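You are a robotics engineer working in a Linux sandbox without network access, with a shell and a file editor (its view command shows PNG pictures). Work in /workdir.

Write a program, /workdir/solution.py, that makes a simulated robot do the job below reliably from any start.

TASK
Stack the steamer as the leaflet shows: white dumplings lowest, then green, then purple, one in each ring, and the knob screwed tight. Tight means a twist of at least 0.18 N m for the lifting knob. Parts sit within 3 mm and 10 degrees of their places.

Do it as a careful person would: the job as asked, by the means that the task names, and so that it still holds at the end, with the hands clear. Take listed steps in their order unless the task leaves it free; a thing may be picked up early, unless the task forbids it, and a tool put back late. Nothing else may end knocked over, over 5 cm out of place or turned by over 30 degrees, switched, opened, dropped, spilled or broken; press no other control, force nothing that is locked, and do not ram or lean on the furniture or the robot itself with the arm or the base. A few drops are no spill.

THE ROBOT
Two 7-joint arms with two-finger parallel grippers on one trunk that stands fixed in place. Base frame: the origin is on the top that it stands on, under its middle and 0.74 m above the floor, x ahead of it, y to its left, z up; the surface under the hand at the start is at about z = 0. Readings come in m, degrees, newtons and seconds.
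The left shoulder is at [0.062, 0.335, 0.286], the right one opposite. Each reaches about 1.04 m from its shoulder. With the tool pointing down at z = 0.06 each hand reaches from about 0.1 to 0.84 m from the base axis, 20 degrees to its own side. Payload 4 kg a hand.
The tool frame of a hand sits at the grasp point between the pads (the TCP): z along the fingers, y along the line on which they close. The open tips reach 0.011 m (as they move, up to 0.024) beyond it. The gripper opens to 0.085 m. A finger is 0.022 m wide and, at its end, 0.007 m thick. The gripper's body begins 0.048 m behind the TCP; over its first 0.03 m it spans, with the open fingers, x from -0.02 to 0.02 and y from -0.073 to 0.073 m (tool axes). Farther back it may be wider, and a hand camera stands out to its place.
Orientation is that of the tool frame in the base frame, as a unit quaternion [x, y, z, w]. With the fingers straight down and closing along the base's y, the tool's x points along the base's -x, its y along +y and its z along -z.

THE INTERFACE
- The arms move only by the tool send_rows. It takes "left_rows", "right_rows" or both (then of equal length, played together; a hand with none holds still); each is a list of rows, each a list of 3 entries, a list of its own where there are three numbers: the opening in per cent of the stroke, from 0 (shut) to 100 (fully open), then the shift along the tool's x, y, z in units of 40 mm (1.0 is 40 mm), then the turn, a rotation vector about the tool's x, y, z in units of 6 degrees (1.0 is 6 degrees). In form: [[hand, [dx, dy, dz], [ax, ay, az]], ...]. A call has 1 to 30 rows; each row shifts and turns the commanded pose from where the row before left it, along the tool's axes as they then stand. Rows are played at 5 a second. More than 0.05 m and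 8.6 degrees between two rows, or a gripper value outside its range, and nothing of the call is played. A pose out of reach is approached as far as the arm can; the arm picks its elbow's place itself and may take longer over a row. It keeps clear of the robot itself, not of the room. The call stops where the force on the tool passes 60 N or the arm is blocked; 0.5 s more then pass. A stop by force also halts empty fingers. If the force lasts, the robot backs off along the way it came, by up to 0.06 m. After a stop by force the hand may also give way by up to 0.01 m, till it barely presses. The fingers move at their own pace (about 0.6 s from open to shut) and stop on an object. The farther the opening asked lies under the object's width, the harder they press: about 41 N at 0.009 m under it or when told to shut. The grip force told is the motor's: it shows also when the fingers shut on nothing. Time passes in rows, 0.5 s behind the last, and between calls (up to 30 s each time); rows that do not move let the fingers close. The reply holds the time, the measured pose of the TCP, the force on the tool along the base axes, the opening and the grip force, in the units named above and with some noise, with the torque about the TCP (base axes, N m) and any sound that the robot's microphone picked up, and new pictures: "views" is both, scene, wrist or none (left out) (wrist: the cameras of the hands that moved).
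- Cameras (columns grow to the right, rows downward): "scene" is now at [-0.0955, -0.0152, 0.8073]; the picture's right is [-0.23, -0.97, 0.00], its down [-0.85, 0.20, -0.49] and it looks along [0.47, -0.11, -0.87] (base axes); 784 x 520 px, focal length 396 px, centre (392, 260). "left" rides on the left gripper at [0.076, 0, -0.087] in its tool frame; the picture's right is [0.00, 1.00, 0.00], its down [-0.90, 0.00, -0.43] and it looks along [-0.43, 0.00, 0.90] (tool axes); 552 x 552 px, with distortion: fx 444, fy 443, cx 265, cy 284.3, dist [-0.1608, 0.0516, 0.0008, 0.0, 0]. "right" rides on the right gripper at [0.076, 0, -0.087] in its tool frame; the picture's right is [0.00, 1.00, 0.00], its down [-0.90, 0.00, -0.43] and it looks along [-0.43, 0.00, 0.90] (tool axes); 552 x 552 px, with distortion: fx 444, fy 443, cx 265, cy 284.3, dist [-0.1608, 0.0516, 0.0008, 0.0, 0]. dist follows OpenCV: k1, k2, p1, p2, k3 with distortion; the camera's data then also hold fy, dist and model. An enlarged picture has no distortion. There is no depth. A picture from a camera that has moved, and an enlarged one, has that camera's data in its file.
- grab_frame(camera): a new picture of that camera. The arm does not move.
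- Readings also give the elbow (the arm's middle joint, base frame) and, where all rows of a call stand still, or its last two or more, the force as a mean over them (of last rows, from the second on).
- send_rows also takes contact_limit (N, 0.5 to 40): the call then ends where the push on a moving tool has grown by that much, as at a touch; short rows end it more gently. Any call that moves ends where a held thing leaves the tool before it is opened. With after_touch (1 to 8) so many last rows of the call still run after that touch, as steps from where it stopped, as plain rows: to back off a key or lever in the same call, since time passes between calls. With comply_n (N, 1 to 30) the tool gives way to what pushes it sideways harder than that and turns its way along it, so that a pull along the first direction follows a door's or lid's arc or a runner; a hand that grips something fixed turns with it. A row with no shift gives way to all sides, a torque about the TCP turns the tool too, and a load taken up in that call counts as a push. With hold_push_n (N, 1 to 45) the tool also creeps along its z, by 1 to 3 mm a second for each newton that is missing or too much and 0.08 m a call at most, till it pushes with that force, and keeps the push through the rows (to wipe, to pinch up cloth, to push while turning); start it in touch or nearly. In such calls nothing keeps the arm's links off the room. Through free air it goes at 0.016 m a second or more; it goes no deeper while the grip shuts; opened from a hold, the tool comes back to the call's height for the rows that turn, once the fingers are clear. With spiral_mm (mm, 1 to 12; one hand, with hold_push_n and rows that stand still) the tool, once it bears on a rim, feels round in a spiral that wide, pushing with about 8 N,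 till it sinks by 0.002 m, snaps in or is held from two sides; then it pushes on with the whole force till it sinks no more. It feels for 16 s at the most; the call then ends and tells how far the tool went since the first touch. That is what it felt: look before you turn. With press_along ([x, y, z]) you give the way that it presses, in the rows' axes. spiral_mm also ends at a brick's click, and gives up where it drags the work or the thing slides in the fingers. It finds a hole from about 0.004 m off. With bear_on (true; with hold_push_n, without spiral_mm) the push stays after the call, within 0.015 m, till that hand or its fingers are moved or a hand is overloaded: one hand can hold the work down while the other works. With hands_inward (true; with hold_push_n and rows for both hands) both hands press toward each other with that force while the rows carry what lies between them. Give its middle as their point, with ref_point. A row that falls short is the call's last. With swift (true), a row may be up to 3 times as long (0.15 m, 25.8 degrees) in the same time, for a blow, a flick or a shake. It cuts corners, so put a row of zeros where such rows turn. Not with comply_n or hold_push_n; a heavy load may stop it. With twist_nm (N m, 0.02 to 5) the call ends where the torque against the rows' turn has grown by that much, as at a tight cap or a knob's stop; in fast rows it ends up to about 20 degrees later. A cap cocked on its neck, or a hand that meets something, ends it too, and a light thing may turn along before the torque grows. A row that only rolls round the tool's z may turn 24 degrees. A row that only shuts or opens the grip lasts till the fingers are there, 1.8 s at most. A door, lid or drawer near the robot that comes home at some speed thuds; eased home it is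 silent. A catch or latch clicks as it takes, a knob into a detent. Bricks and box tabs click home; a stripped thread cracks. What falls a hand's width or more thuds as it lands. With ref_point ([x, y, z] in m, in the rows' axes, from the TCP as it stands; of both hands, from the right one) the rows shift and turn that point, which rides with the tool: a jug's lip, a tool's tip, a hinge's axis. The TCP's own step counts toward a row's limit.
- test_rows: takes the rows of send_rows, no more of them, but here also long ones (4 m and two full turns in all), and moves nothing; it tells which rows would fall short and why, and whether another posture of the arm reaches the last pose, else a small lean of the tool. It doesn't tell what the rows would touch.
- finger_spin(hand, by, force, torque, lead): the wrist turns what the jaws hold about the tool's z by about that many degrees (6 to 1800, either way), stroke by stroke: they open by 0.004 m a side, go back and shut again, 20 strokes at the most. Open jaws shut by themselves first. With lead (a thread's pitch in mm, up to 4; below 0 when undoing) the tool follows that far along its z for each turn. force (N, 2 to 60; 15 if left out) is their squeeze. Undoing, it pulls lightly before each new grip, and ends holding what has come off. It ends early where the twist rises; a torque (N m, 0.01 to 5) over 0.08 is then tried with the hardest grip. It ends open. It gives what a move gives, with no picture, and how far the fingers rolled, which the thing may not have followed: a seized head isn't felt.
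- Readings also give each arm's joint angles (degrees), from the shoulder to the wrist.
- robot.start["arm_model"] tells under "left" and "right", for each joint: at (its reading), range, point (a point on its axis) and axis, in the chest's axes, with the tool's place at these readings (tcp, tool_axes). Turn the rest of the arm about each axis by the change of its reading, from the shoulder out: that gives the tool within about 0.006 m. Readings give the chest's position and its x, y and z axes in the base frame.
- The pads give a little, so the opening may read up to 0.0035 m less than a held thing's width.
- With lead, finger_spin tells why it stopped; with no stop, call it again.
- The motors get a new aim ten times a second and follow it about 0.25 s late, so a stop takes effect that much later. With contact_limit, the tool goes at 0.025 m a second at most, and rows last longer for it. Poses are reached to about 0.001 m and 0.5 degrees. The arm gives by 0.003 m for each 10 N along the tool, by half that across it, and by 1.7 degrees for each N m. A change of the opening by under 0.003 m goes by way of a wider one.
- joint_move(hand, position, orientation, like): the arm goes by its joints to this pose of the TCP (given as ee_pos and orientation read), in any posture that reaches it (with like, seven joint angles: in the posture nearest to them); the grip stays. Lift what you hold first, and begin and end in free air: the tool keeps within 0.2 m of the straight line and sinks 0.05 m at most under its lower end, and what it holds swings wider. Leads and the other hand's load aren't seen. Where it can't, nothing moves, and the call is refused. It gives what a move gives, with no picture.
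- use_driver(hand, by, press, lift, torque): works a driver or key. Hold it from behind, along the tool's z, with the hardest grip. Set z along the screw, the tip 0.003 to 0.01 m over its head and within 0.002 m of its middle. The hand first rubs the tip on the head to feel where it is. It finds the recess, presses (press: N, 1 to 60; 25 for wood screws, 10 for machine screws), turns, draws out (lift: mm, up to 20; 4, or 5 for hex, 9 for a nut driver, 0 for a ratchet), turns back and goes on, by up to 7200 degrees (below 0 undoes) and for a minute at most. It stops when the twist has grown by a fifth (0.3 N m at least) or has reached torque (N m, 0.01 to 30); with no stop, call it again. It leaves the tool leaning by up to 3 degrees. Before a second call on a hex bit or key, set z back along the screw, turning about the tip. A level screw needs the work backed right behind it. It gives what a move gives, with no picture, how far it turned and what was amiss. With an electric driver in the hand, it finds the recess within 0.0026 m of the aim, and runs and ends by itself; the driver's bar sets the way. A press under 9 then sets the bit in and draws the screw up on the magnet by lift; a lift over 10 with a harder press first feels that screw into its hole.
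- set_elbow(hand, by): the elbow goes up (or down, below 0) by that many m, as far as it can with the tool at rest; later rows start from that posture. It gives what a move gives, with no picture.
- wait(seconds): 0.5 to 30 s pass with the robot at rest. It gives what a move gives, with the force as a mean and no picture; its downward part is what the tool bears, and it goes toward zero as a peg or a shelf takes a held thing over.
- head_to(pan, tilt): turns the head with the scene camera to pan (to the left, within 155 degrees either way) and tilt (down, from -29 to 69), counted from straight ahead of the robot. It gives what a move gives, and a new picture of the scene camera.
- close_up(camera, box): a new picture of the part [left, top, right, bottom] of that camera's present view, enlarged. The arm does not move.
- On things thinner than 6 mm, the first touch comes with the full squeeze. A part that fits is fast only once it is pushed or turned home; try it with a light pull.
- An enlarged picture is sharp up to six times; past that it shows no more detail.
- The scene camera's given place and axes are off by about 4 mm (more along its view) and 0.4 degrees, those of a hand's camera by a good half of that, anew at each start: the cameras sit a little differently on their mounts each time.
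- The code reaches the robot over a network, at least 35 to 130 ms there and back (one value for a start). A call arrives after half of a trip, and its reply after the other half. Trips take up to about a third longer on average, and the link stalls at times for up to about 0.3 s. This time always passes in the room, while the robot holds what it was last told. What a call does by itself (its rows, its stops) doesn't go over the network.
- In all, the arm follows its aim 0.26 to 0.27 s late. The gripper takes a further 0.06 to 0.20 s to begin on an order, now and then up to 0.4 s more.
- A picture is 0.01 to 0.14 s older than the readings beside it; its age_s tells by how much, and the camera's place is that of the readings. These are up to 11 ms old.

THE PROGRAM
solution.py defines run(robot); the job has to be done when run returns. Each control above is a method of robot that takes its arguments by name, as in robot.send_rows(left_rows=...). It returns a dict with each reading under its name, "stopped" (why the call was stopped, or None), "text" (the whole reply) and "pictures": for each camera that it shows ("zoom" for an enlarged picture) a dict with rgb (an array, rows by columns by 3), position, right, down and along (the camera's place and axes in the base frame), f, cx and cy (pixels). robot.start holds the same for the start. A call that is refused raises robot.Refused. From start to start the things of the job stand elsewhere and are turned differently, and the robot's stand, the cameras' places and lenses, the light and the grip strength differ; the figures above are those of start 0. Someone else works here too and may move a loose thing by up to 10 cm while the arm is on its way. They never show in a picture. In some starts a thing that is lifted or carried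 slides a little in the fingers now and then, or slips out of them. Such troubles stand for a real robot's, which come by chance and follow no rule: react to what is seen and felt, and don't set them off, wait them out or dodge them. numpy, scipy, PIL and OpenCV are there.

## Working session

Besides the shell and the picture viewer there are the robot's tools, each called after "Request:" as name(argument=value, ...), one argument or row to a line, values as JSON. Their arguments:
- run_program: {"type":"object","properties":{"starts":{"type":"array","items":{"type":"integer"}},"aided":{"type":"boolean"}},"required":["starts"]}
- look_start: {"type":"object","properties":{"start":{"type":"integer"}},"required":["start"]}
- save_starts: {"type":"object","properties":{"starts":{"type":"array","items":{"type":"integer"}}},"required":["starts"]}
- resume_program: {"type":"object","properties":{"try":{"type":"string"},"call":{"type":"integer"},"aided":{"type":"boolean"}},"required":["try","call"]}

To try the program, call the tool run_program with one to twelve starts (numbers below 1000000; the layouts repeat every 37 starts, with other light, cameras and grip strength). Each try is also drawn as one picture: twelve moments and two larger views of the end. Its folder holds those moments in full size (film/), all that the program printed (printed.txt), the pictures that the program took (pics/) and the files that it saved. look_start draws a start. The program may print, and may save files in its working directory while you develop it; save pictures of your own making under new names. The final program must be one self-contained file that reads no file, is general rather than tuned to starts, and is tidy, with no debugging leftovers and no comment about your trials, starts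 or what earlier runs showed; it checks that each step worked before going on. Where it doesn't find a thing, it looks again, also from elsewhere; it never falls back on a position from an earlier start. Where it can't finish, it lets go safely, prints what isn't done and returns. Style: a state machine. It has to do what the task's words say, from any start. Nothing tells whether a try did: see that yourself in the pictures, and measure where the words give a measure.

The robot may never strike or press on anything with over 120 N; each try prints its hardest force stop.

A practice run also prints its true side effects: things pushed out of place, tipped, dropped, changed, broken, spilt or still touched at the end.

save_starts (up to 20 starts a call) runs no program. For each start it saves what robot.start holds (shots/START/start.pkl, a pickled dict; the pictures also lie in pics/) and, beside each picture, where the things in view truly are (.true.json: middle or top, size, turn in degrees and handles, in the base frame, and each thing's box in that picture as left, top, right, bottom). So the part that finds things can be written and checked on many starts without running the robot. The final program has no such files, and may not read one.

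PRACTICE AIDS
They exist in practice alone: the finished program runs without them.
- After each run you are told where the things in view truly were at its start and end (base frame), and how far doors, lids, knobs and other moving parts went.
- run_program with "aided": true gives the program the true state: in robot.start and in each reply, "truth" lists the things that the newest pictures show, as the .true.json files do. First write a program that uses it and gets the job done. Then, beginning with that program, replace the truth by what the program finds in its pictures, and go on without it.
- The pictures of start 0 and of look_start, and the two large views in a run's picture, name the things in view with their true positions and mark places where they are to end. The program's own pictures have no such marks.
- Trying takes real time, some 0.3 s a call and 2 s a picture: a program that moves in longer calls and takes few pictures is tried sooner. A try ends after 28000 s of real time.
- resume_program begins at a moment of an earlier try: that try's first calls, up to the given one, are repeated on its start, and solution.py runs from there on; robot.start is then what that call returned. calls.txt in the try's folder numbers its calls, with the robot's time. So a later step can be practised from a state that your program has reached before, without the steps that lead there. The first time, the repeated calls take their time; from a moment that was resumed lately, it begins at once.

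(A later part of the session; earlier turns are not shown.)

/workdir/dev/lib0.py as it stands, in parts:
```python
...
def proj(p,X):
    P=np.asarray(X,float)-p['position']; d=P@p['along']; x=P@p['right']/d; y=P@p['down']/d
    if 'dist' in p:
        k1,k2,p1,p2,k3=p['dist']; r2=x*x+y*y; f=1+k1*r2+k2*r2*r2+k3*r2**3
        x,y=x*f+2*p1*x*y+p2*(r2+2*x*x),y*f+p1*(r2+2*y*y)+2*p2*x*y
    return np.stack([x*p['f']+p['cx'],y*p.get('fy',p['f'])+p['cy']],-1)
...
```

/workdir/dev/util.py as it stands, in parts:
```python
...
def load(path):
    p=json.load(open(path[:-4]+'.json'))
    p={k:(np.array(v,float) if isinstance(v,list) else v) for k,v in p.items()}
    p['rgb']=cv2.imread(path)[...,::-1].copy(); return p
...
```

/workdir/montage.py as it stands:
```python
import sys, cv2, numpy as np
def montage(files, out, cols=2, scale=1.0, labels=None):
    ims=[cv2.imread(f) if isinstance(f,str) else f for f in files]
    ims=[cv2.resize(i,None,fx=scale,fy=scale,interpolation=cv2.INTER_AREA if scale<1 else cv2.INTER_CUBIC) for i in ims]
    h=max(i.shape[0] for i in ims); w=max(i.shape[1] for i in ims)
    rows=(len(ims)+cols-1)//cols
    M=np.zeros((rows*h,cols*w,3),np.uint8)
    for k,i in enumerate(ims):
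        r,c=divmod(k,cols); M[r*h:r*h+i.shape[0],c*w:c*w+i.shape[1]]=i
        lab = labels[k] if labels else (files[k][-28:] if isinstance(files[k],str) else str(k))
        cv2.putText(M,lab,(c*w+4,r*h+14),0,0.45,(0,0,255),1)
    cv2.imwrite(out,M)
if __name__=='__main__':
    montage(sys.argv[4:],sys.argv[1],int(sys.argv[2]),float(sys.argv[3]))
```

```bash
cd /workdir; ls; ls dev runs shots; cat dev/lib0.py dev/kin0.py dev/util.py; cat show.sh
```

```text
dev
montage.py
ortho.py
pics
runs
shots
show.sh
solution.py
start0
tmp
dev:
e1.py
e2.py
e3.py
e4.py
e5.py
e6.py
kin0.py
lib0.py
util.py

runs:
002_start0
003_start0
004_start12
005_start12
006_start12
007_start12
008_start7
009_start10
009_start12
009_start14

shots:
0
1
10
11
12
13
14
15
16
17
18
19
2
3
4
5
6
7
8
9
import numpy as np, cv2, pickle
from scipy.spatial.transform import Rotation as Rot
np.set_printoptions(precision=4,suppress=True,linewidth=200)
def hand_R(az,tilt):
    """tool x (camera side) points to azimuth az; tilt>0 swings the fingertips toward the camera side (camera up)."""
    a,t=np.radians(az),np.radians(tilt)
    h=np.array([np.cos(a),np.sin(a),0]); up=np.array([0,0,1.])
    z=np.sin(t)*h-np.cos(t)*up; x=np.cos(t)*h+np.sin(t)*up
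    return np.column_stack([x,np.cross(z,x),z])
class Bot:
    def __init__(s,robot):
        s.r=robot; s.last=robot.start; s.grip={'left':100,'right':100}; s.log=[]
    def pose(s,h):
        return np.array(s.last[h+'_ee_pos']),Rot.from_quat(s.last[h+'_orientation']).as_matrix()
    def take(s,r):
        if 'left_ee_pos' in r: s.last=r
        s.log.append({k:(v if k!='pictures' else {c:{a:b for a,b in p.items() if a!='rgb'} for c,p in v.items()}) for k,v in r.items()})
        return r
    def rows(s,h,way,step=0.04,turn=8.0):
        p,R=s.pose(h); rows=[]
        for q,Q in way:
            q=np.array(q,float)
            rv=Rot.from_matrix(R.T@Q).as_rotvec()
            n=max(1,int(np.ceil(max(np.linalg.norm(q-p)/step,np.degrees(np.linalg.norm(rv))/turn))))
            d=(q-p)/n
            for i in range(n):
                rows.append([s.grip[h],(R.T@d/0.04).tolist(),(np.degrees(rv)/n/6).tolist()])
                R=R@Rot.from_rotvec(rv/n).as_matrix()
            p=q
        return rows
    def go(s,h,way,step=0.04,turn=8.0,**kw):
        rows=s.rows(h,way,step,turn)
        for i in range(0,len(rows),30):
            k=dict(kw)
            if i+30<len(rows): k.pop('views',None)
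            r=s.take(s.r.send_rows(**{h+'_rows':rows[i:i+30]},**k))
            if r['stopped']: break
        s.show(h,way[-1])
        return r
    def show(s,h,goal=None):
        p,R=s.pose(h); r=s.last
        e='' if goal is None else f"err {(p-goal[0])*1000} {np.degrees(Rot.from_matrix(R@goal[1].T).as_rotvec())}"
        print(len(s.log),r['clock'],h,p,e,'q',r[h+'_joint angles'],'F',r[h+'_ft_force'],'M',r[h+'_moment'],'op',r[h+'_opening'],r[h+'_finger_force'],'stop',r['stopped'])
        extra=[l for l in r['text'].split('\n') if not l.startswith(('left_','right_','chest','head','clock'))]
        if extra: print('    ',extra)
    def setgrip(s,h,g,**kw):
        s.grip[h]=g
        r=s.take(s.r.send_rows(**{h+'_rows':[[g,[0,0,0],[0,0,0]]]},**kw)); s.show(h); return r
    def zoom(s,cam,box): return s.take(s.r.close_up(camera=cam,box=[int(round(b)) for b in box]))['pictures']['zoom']
    def frame(s,cam): return s.take(s.r.grab_frame(camera=cam))['pictures'][cam]
    def save(s): pickle.dump(s.log,open('log.pkl','wb'))
def proj(p,X):
    P=np.asarray(X,float)-p['position']; d=P@p['along']; x=P@p['right']/d; y=P@p['down']/d
    if 'dist' in p:
        k1,k2,p1,p2,k3=p['dist']; r2=x*x+y*y; f=1+k1*r2+k2*r2*r2+k3*r2**3
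        x,y=x*f+2*p1*x*y+p2*(r2+2*x*x),y*f+p1*(r2+2*y*y)+2*p2*x*y
    return np.stack([x*p['f']+p['cx'],y*p.get('fy',p['f'])+p['cy']],-1)
def zoom_at(b,cam,pic,X,half):
    u,v=proj(pic,X); H,W=pic['rgb'].shape[:2]
    return b.zoom(cam,[max(0,u-half*W/H),max(0,v-half),min(W,u+half*W/H),min(H,v+half)])
def skew_rot(axis,ang):
    K=np.array([[0,-axis[2],axis[1]],[axis[2],0,-axis[0]],[-axis[1],axis[0],0]])
    return np.eye(3)+np.sin(ang)[:,None,None]*K+(1-np.cos(ang))[:,None,None]*(K@K)
class Kin:
    def __init__(s,start,h):
        m=start['arm_model'][h]; c=np.array(start['chest position'])
        s.at=np.radians(m['at']); s.lim=np.radians(m['range'])
        s.pt=np.array(m['point'])+c; s.ax=np.array(m['axis']); s.ax/=np.linalg.norm(s.ax,axis=1)[:,None]
        s.tcp=np.array(m['tcp'])+c; s.R0=Rot.from_matrix(np.array(m['tool_axes']).T).as_matrix()
    def fk(s,q):
        q=np.atleast_2d(q); n=len(q); R=np.tile(np.eye(3),(n,1,1)); t=np.zeros((n,3)); P=[];A=[]
        for j in range(7):
            p=R@s.pt[j]+t; P.append(p); A.append(R@s.ax[j])
            R=R@skew_rot(s.ax[j],q[:,j]-s.at[j]); t=p-R@s.pt[j]
        return R@s.tcp+t,R@s.R0,np.stack(P,1),np.stack(A,1)
    def ik(s,p,R,q0,it=40):
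        q=np.array(np.atleast_2d(q0),float)
        for i in range(it):
            x,Q,P,A=s.fk(q)
            e=np.concatenate([p-x,0.3*Rot.from_matrix(R@Q.transpose(0,2,1)).as_rotvec()],1)
            J=np.concatenate([np.cross(A,x[:,None]-P),0.3*A],2).transpose(0,2,1)
            dq=(J.transpose(0,2,1)@np.linalg.solve(J@J.transpose(0,2,1)+1e-4*np.eye(6),e[...,None]))[...,0]
            q+=dq/np.maximum(1,np.abs(dq).max(1)/0.4)[:,None]
        q=(q+np.pi)%(2*np.pi)-np.pi
        return q,np.linalg.norm(e,axis=1)
    def best(s,p,R,near=None):
        rng=np.random.default_rng(0)
        q0=rng.uniform(s.lim[:,0],s.lim[:,1],(300,7))
        q,e=s.ik(np.array(p),R,q0)
        m=np.minimum(q-s.lim[:,0],s.lim[:,1]-q).min(1)
        ok=(e<1e-3)&(m>np.radians(8))
        if not ok.any(): return None
        q=q[ok]; el=s.fk(q)[2][:,3,2]
        cost=-el*10+(np.abs(q-near).sum(1)*0.3 if near is not None else 0)-np.minimum(m[ok],0.4)*2
        return q[np.argmin(cost)]
def jmove(b,h,p,R,show=True):
    K=Kin(b.r.start,h); q=K.best(p,R,np.radians(b.last[h+'_joint angles']))
    if q is None: print('no IK',p); return None
    try:
        r=b.take(b.r.joint_move(hand=h,position=list(map(float,p)),orientation=Rot.from_matrix(R).as_quat().tolist(),like=np.degrees(q).tolist()))
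    except b.r.Refused as e:
        print('refused',e); return None
    print('like',np.degrees(q).round(1)); b.show(h,(np.array(p),R)); return r
CAM=np.array([0.076,0,-0.087])
def view_pose(target,az,tilt,dist):
    R=hand_R(az,tilt); along=R@np.array([-0.431,0,0.902])
    return np.array(target)-dist*along-R@CAM,R
import json,glob,os
def load(path):
    p=json.load(open(path[:-4]+'.json'))
    p={k:(np.array(v,float) if isinstance(v,list) else v) for k,v in p.items()}
    p['rgb']=cv2.imread(path)[...,::-1].copy(); return p
def ray(p,uv):
    uv=np.atleast_2d(np.array(uv,float))
    K=np.array([[p['f'],0,p['cx']],[0,p.get('fy',p['f']),p['cy']],[0,0,1]])
    n=cv2.undistortPointsIter(uv[:,None],K,np.array(p.get('dist',np.zeros(5))),None,None,(3,30,1e-9))[:,0]
    return n[:,:1]*p['right']+n[:,1:]*p['down']+p['along']
def hit(p,uv,n,d):
    r=ray(p,uv); n=np.array(n,float); return p['position']+r*((d-p['position']@n)/(r@n))[:,None]
#!/bin/bash
d=${1:-$(ls -d runs/* | tail -1)}
sed -e "s/\"\(left\|right\) joints allow[^\"]*\",\? \?//" -e 's/ q \[[^]]*\]//' $d/printed.txt | grep -v '^ *\[\]$' | cut -c1-${2:-230}
```

View /workdir/start0/pics/000_scene.png

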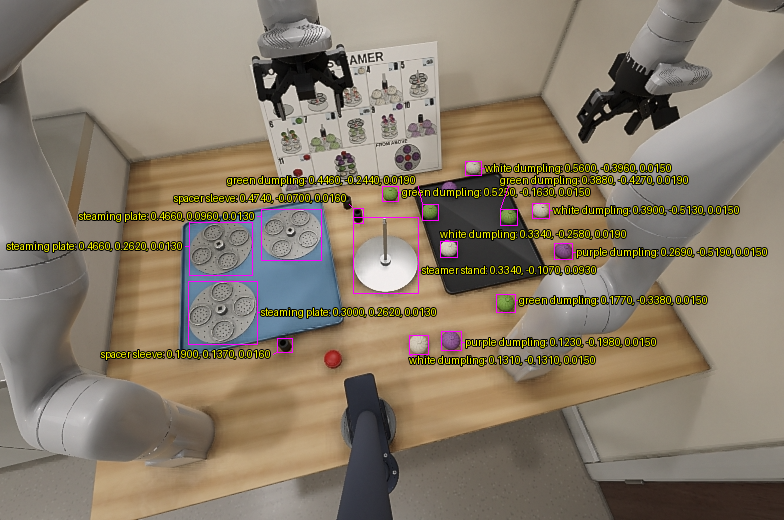

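```bash
cd /workdir; ls shots/3 shots/3/pics; cat shots/3/pics/000_scene.true.json | head -c 1200; echo; cat shots/3/pics/000_scene.json; echo; python3 montage.py tmp/m1.png 3 0.75 $(for i in 1 2 3 4 5 6 7 8 9; do echo shots/$i/pics/000_scene.png; done); cat dev/e6.py; cat ortho.py
```

```text
shots/3:
pics
start.pkl

shots/3/pics:
000_left.json
000_left.png
000_left.true.json
000_right.json
000_right.png
000_right.true.json
000_scene.json
000_scene.png
000_scene.true.json
{"time_s": 0.0, "things": [{"name": "steamer stand", "centre": [0.319, -0.199, 0.093], "size": [0.148, 0.148, 0.186], "yaw": 88.0, "tilt": 0, "foot_top_z": [0.0, 0.186], "box": [349, 247, 407, 315]}, {"name": "steaming plate", "centre": [0.466, 0.162, 0.013], "size": [0.144, 0.144, 0.017], "yaw": -70.0, "tilt": 0, "foot_top_z": [0.004, 0.021], "box": [193, 272, 252, 324]}, {"name": "white dumpling", "centre": [0.268, -0.348, 0.019], "size": [0.04, 0.04, 0.03], "yaw": 60.0, "tilt": 0, "foot_top_z": [0.004, 0.034], "box": [431, 273, 447, 288]}, {"name": "white dumpling", "centre": [0.504, -0.347, 0.019], "size": [0.04, 0.04, 0.03], "yaw": 9.0, "tilt": 0, "foot_top_z": [0.004, 0.034], "box": [391, 210, 405, 223]}, {"name": "white dumpling", "centre": [0.659, -0.491, 0.015], "size": [0.04, 0.04, 0.03], "yaw": 132.0, "tilt": 0, "foot_top_z": [0.0, 0.03], "box": [410, 163, 423, 175]}, {"name": "white dumpling", "centre": [0.307, -0.44, 0.019], "size": [0.04, 0.04, 0.03], "yaw": 139.0, "tilt": 0, "foot_top_z": [0.004, 0.034], "box": [454, 249, 469, 263]}, {"name": "spacer sleeve", "centre": [0.49, -0.159, 0.016], "size": [0.022, 0.022, 0.031], "yaw": -126.0, "tilt": 0, "foot_top_z": [0.0,
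{"position": [-0.0959, -0.0316, 0.8128], "right": [-0.442, -0.897, 0.0], "down": [-0.7462, 0.3677, -0.555], "along": [0.4978, -0.2453, -0.8319], "f": 361.6, "cx": 392.0, "cy": 260.0, "age_s": 0.1}
def run(robot):
    b=Bot(robot); up=np.array([0,0,1.])
    C=np.array([-0.011,0,0.024])
    first=True
    for s,hh,tilt,g,step in ((0.004,0.0015,50,0,0.008),(0.0,0.002,50,0,0.04),(0.004,0.0015,50,0,0.04)):
        t=[t for t in b.last['truth'] if 'plate' in t['name'] and t['centre'][1]<0.27][0]; print('CASE',s,hh,tilt,g,t)
        az=t['yaw']+315
        H=np.array([*t['centre'][:2],0.006+hh])+s*np.array([np.cos(np.radians(az)),np.sin(np.radians(az)),0])
        b.grip['left']=36
        R=hand_R(az,tilt); p=H-R@C
        if first: b.go('left',[(p+0.2*up,R),(p+0.03*up,R)]); first=False
        b.go('left',[(p+0.02*up,R)])
        b.go('left',[(p,R)],step=0.01,contact_limit=6)
        b.setgrip('left',g)
        r=b.go('left',[(p+0.16*up,R)],step=step,views='wrist')
        print([t for t in b.last['truth'] if 'plate' in t['name'] and t['centre'][1]<0.27])
        if not r['stopped']:
            b.go('left',[(p+0.01*up,R)])
            b.go('left',[(p+0.002*up,R)],step=0.02,contact_limit=6)
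        b.setgrip('left',36)
        b.go('left',[(p+0.03*up,R)])
    print()
    print('.'*1500)
import json,pickle,numpy as np,cv2
def ortho(p,z=0,res=0.002,xr=(-0.2,1.0),yr=(-0.9,0.9)):
    xs=np.arange(xr[1],xr[0],-res); ys=np.arange(yr[1],yr[0],-res)
    X,Y=np.meshgrid(xs,ys,indexing='ij')
    P=np.stack([X,Y,np.full_like(X,z)],-1)-p['position']
    d=P@p['along']; u=P@p['right']/d*p['f']+p['cx']; v=P@p['down']/d*p['f']+p['cy']
    return cv2.remap(p['rgb'][...,::-1].copy(),u.astype('f4'),v.astype('f4'),cv2.INTER_LINEAR)
if __name__=='__main__':
    ims=[]
    for s in (12,1,6,2):
        st=pickle.load(open(f'shots/{s}/start.pkl','rb'))
        im=ortho(st['pictures']['scene'])
        for x in np.arange(-0.2,1.0,0.1):
            r=int((1.0-x)/0.002); cv2.line(im,(0,r),(900,r),(255,255,0),1); cv2.putText(im,f'{x:.1f}',(0,r),0,0.4,(0,0,255))
        for y in np.arange(-0.9,0.9,0.1):
            c=int((0.9-y)/0.002); cv2.line(im,(c,0),(c,600),(255,255,0),1); cv2.putText(im,f'{y:.1f}',(c,590),0,0.4,(0,0,255))
        ims.append(im)
    from montage import montage
    montage(ims,'tmp/m1.png',2,1)
    im=np.full((500,1500,3),255,np.uint8)
    col={'white dumpling':(150,150,150),'green dumpling':(0,180,0),'purple dumpling':(200,0,200),'spacer sleeve':(0,0,0),'steamer stand':(255,0,0),'steaming plate':(0,140,255)}
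    for s in range(20):
        T=json.load(open(f'shots/{s}/pics/000_scene.true.json'))['things']
        pl=np.array([t['centre'][:2] for t in T if t['name']=='steaming plate']); off=pl.max(0)-[0.466,0.362]
        for t in T:
            for k,o in enumerate((np.zeros(2),off)):
                c=np.array(t['centre'][:2])-o
                cv2.circle(im,(int(375+750*k-c[1]*500),int(420-c[0]*500)),3,col[t['name']],-1)
    for y in (0.33,-0.33): cv2.circle(im,(int(375-y*500),390),23,(0,0,255),1)
    for k in (0,1):
      for x in np.arange(0,0.8,0.1): cv2.putText(im,f'{x:.1f}',(750*k,int(420-x*500)),0,0.4,(0,0,255))
      for y in np.arange(-0.7,0.8,0.1): cv2.putText(im,f'|{y:.1f}',(int(375+750*k-y*500),490),0,0.4,(0,0,255))
    cv2.imwrite('tmp/m2.png',im)
```

View /workdir/tmp/m1.png

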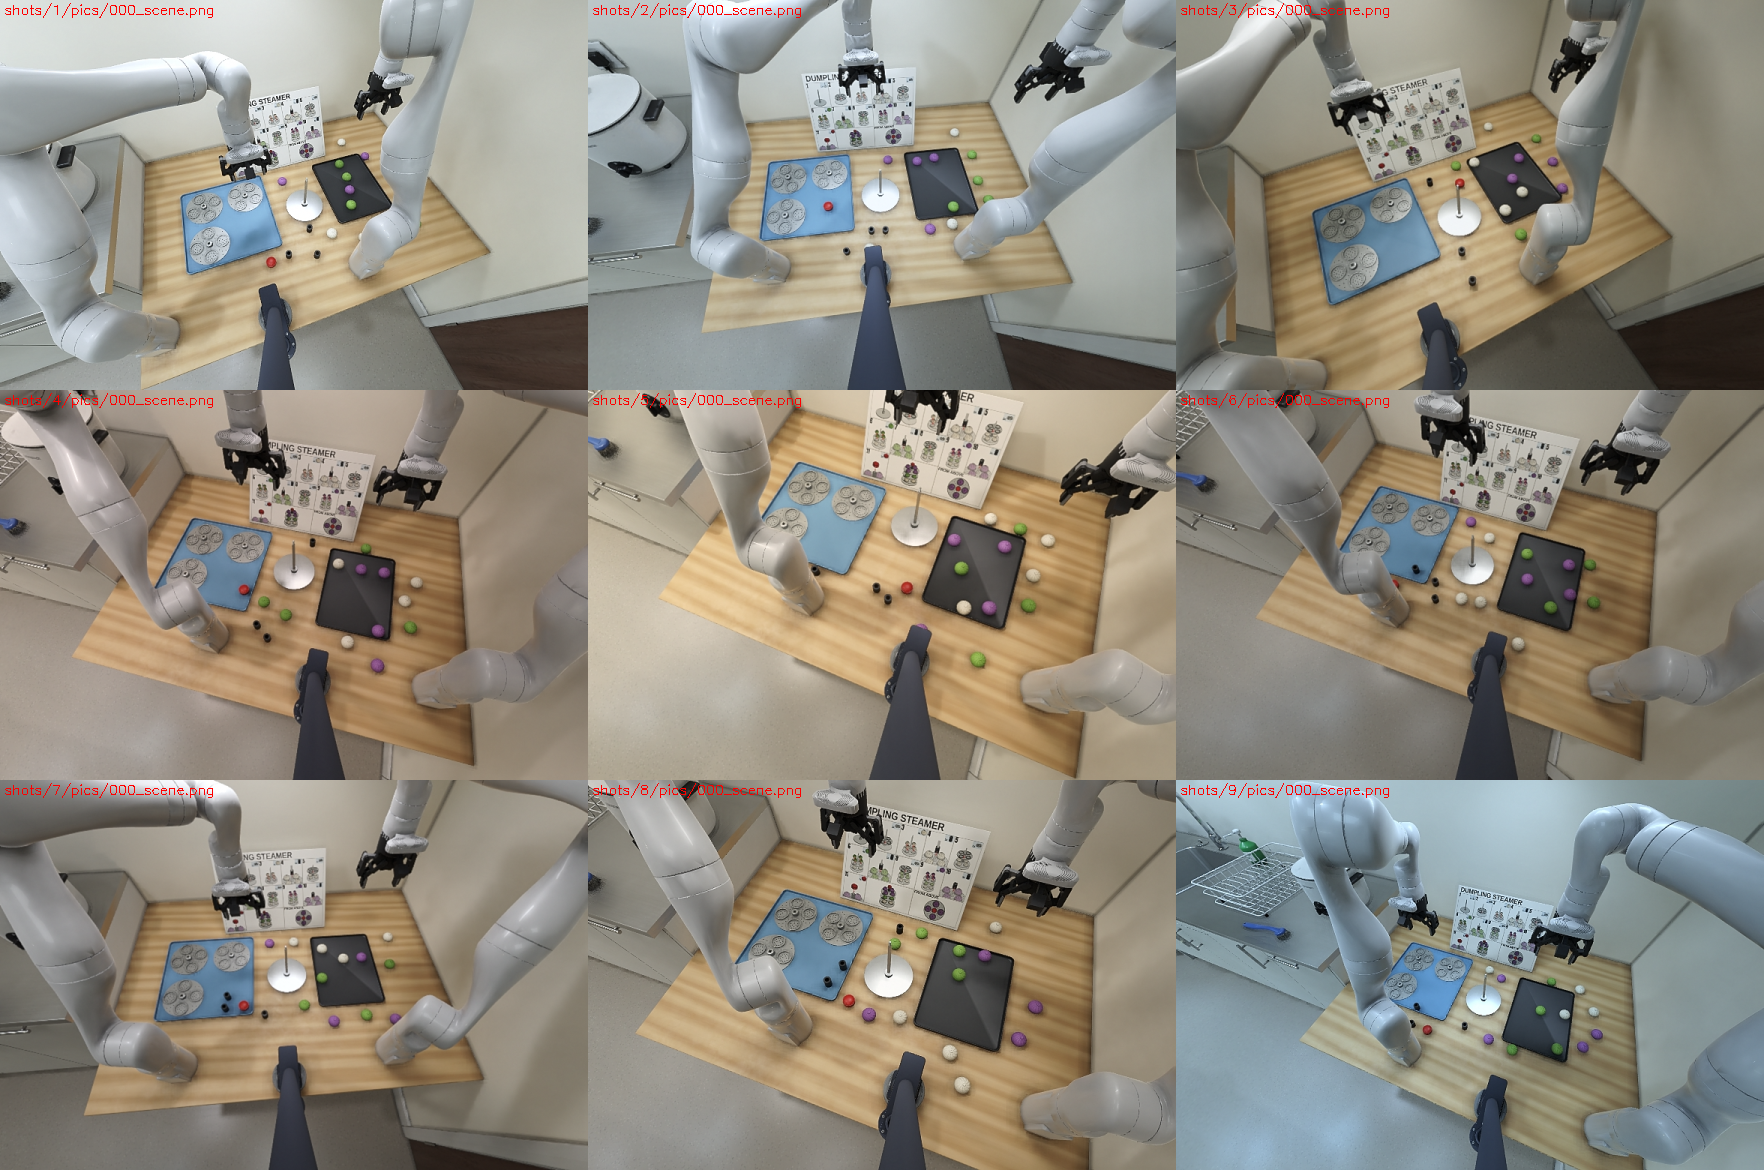

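```bash
cd /workdir; cat > tmp/col.py <<'E'
exec(open('dev/lib0.py').read()); exec(open('dev/util.py').read())
from collections import defaultdict
D=defaultdict(list)
def lc(c): c=np.asarray(c,float)+4; return np.stack([np.log(c[...,0]/c[...,1]),np.log(c[...,2]/c[...,1]),np.log(c.mean(-1))],-1)
for s in range(20):
    p=load(f'shots/{s}/pics/000_scene.png'); T=json.load(open(f'shots/{s}/pics/000_scene.true.json'))['things']
    pl=np.array([t['centre'][:2] for t in T if t['name']=='steaming plate']); off=pl.max(0)-[0.466,0.362]
    def samp(X):
        uv=proj(p,X).round().astype(int); ok=(uv[:,0]>=0)&(uv[:,0]<784)&(uv[:,1]>=0)&(uv[:,1]<520); return p['rgb'][uv[ok,1],uv[ok,0]]
    g=np.array([[x,y,0] for x in np.arange(0.08,0.22,0.005) for y in np.arange(-0.2,0.2,0.005)])
    w=np.median(lc(samp(g)),0); D['woodabs'].append(w)
    for t in T:
        b=t['box']; u,v=(b[0]+b[2])//2,(b[1]+b[3])//2; k=2 if 'plate' not in t['name'] and 'stand' not in t['name'] else 12
        D[t['name']].append(np.median(lc(p['rgb'][v-k:v+k+1,u-k:u+k+1].reshape(-1,3)),0)-w)
    g=np.array([[x+off[0],y+off[1],0] for x in np.arange(0.26,0.36,0.005) for y in np.arange(0.14,0.25,0.005)]); D['blue'].append(np.median(lc(samp(g)),0)-w)
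    g=np.array([[x+off[0],y+off[1],0] for x in np.arange(0.28,0.48,0.005) for y in np.arange(-0.3,-0.17,0.005)]); D['black'].append(np.median(lc(samp(g)),0)-w)
    L=lc(p['rgb'])-w; m=(L[...,0]>0.7); D['red'].append(np.median(L[m],0) if m.any() else np.full(3,np.nan))
for k,v in D.items():
    v=np.array(v); print(k,len(v),'p5',np.nanpercentile(v,5,0).round(2),'med',np.nanmedian(v,0).round(2),'p95',np.nanpercentile(v,95,0).round(2))
E
python3 tmp/col.py; grep -h -A3 test_rows runs/*/calls.txt | head -8 | cut -c1-400; grep -l test_rows dev/*; head -c 600 runs/009_start12/calls.txt; python3 montage.py tmp/m1.png 3 0.9 runs/005_start12/pics/{027,034,035,020}_*.png runs/007_start12/pics/*left.png; ls runs/007_start12/pics/*.png | head -30
```

```text
1 4.6 s send_rows
2 5.4 s send_rows
3 6.8 s send_rows
4 8.0 s send_rows
5 12.6 s send_rows
6 14.0 s send_rows
7 14.9 s send_rows
8 16.0 s send_rows
9 16.8 s send_rows
10 17.6 s send_rows
11 18.9 s send_rows
12 20.1 s send_rows
13 21.8 s send_rows
14 23.2 s send_rows
15 24.1 s send_rows
16 25.3 s send_rows
17 26.1 s send_rows
18 26.9 s send_rows
19 28.3 s send_rows
20 29.7 s send_rows
21 31.1 s send_rows
22 32.5 s send_rows
23 33.4 s send_rows
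24 34.6 s send_rows
25 35.4 s send_rows
runs/007_start12/pics/000_left.png
runs/007_start12/pics/000_right.png
runs/007_start12/pics/000_scene.png
runs/007_start12/pics/001_left.png
runs/007_start12/pics/007_left.png
runs/007_start12/pics/008_left.png
runs/007_start12/pics/012_left.png
runs/007_start12/pics/012_scene.png
runs/007_start12/pics/013_zoom.png
runs/007_start12/pics/014_left.png
runs/007_start12/pics/015_left.png
runs/007_start12/pics/015_scene.png
runs/007_start12/pics/017_left.png
runs/007_start12/pics/017_scene.png
runs/007_start12/pics/018_left.png
runs/007_start12/pics/022_left.png
runs/007_start12/pics/027_left.png
runs/007_start12/pics/028_zoom.png
runs/007_start12/pics/029_left.png
runs/007_start12/pics/034_right.png
runs/007_start12/pics/040_right.png
runs/007_start12/pics/043_right.png
runs/007_start12/pics/046_right.png
runs/007_start12/pics/046_scene.pngTraceback (most recent call last):
  File "/workdir/tmp/col.py", line 13, in <module>
    b=t['box']; u,v=(b[0]+b[2])//2,(b[1]+b[3])//2; k=2 if 'plate' not in t['name'] and 'stand' not in t['name'] else 12
      ~^^^^^^^
KeyError: 'box'
```

View /workdir/tmp/m1.png

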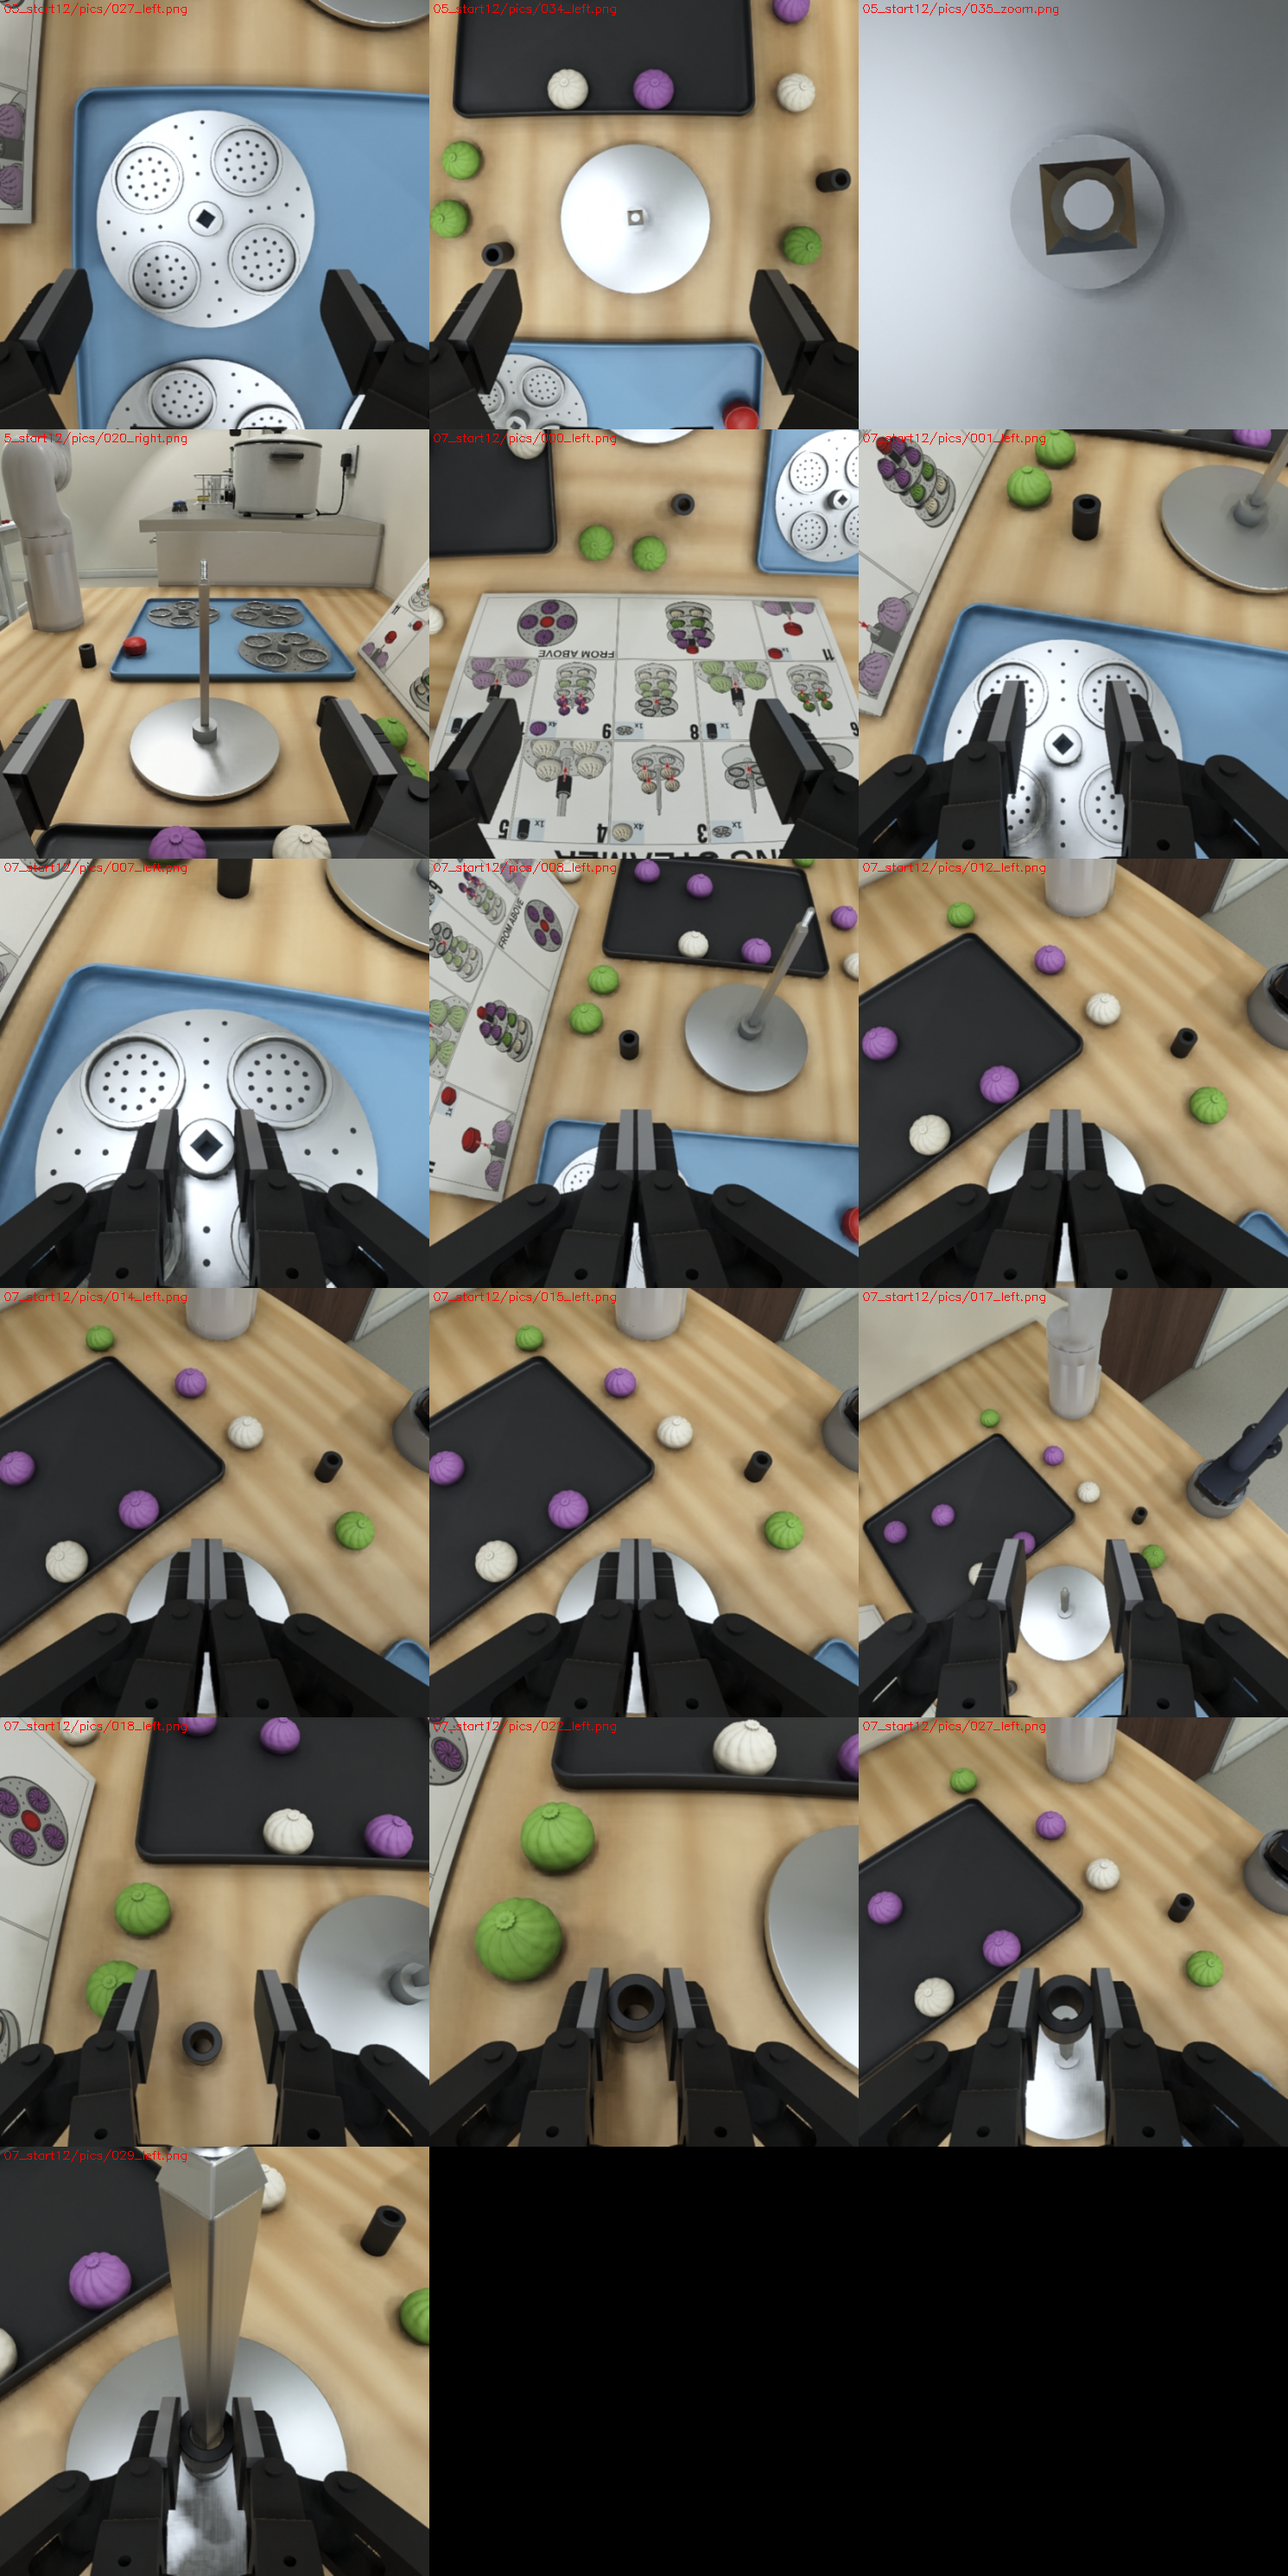

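```bash
cd /workdir; sed -i "s/    for t in T:/    for t in [t for t in T if 'box' in t]:/" tmp/col.py; python3 tmp/col.py 2>&1 | tail -12; python3 - <<'E'
import json
for s in range(20):
    T=json.load(open(f'/workdir/shots/{s}/pics/000_scene.true.json'))['things']
    print(s,[ (t['name'],t['centre']) for t in T if 'box' not in t])
E
```

```text
woodabs 20 p5 [ 0.05 -0.33  4.83] med [ 0.17 -0.27  5.04] p95 [ 0.21 -0.18  5.21]
steamer stand 20 p5 [-0.17  0.22  0.15] med [-0.15  0.26  0.24] p95 [-0.13  0.28  0.31]
steaming plate 60 p5 [-0.17  0.18 -0.27] med [-0.16  0.24 -0.03] p95 [-0.13  0.27  0.13]
white dumpling 76 p5 [-0.15  0.15  0.17] med [-0.13  0.19  0.28] p95 [-0.1   0.21  0.39]
spacer sleeve 41 p5 [-0.22  0.05 -1.74] med [-0.1   0.22 -1.4 ] p95 [-0.    0.35 -0.99]
green dumpling 75 p5 [-0.46 -0.51 -0.38] med [-0.4  -0.46 -0.25] p95 [-0.36 -0.41 -0.1 ]
purple dumpling 44 p5 [ 0.21  0.64 -0.29] med [ 0.24  0.7  -0.13] p95 [ 0.27  0.78 -0.01]
blue 20 p5 [-0.49  0.39 -0.12] med [-0.44  0.45 -0.05] p95 [-0.37  0.48  0.08]
black 20 p5 [-0.18  0.24 -1.06] med [-0.15  0.28 -0.84] p95 [-0.13  0.32 -0.69]
red 20 p5 [ 0.89  0.11 -0.9 ] med [ 0.93  0.15 -0.68] p95 [ 0.97  0.22 -0.59]
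0 []
1 [('purple dumpling', [0.345, -0.655, 0.015])]
2 []
3 []
4 []
5 []
6 []
7 []
8 []
9 []
10 []
11 [('purple dumpling', [0.297, -0.641, 0.015])]
12 []
13 []
14 []
15 [('white dumpling', [0.386, -0.402, 0.015]), ('green dumpling', [0.51, -0.443, 0.015])]
16 []
17 []
18 []
19 []
```

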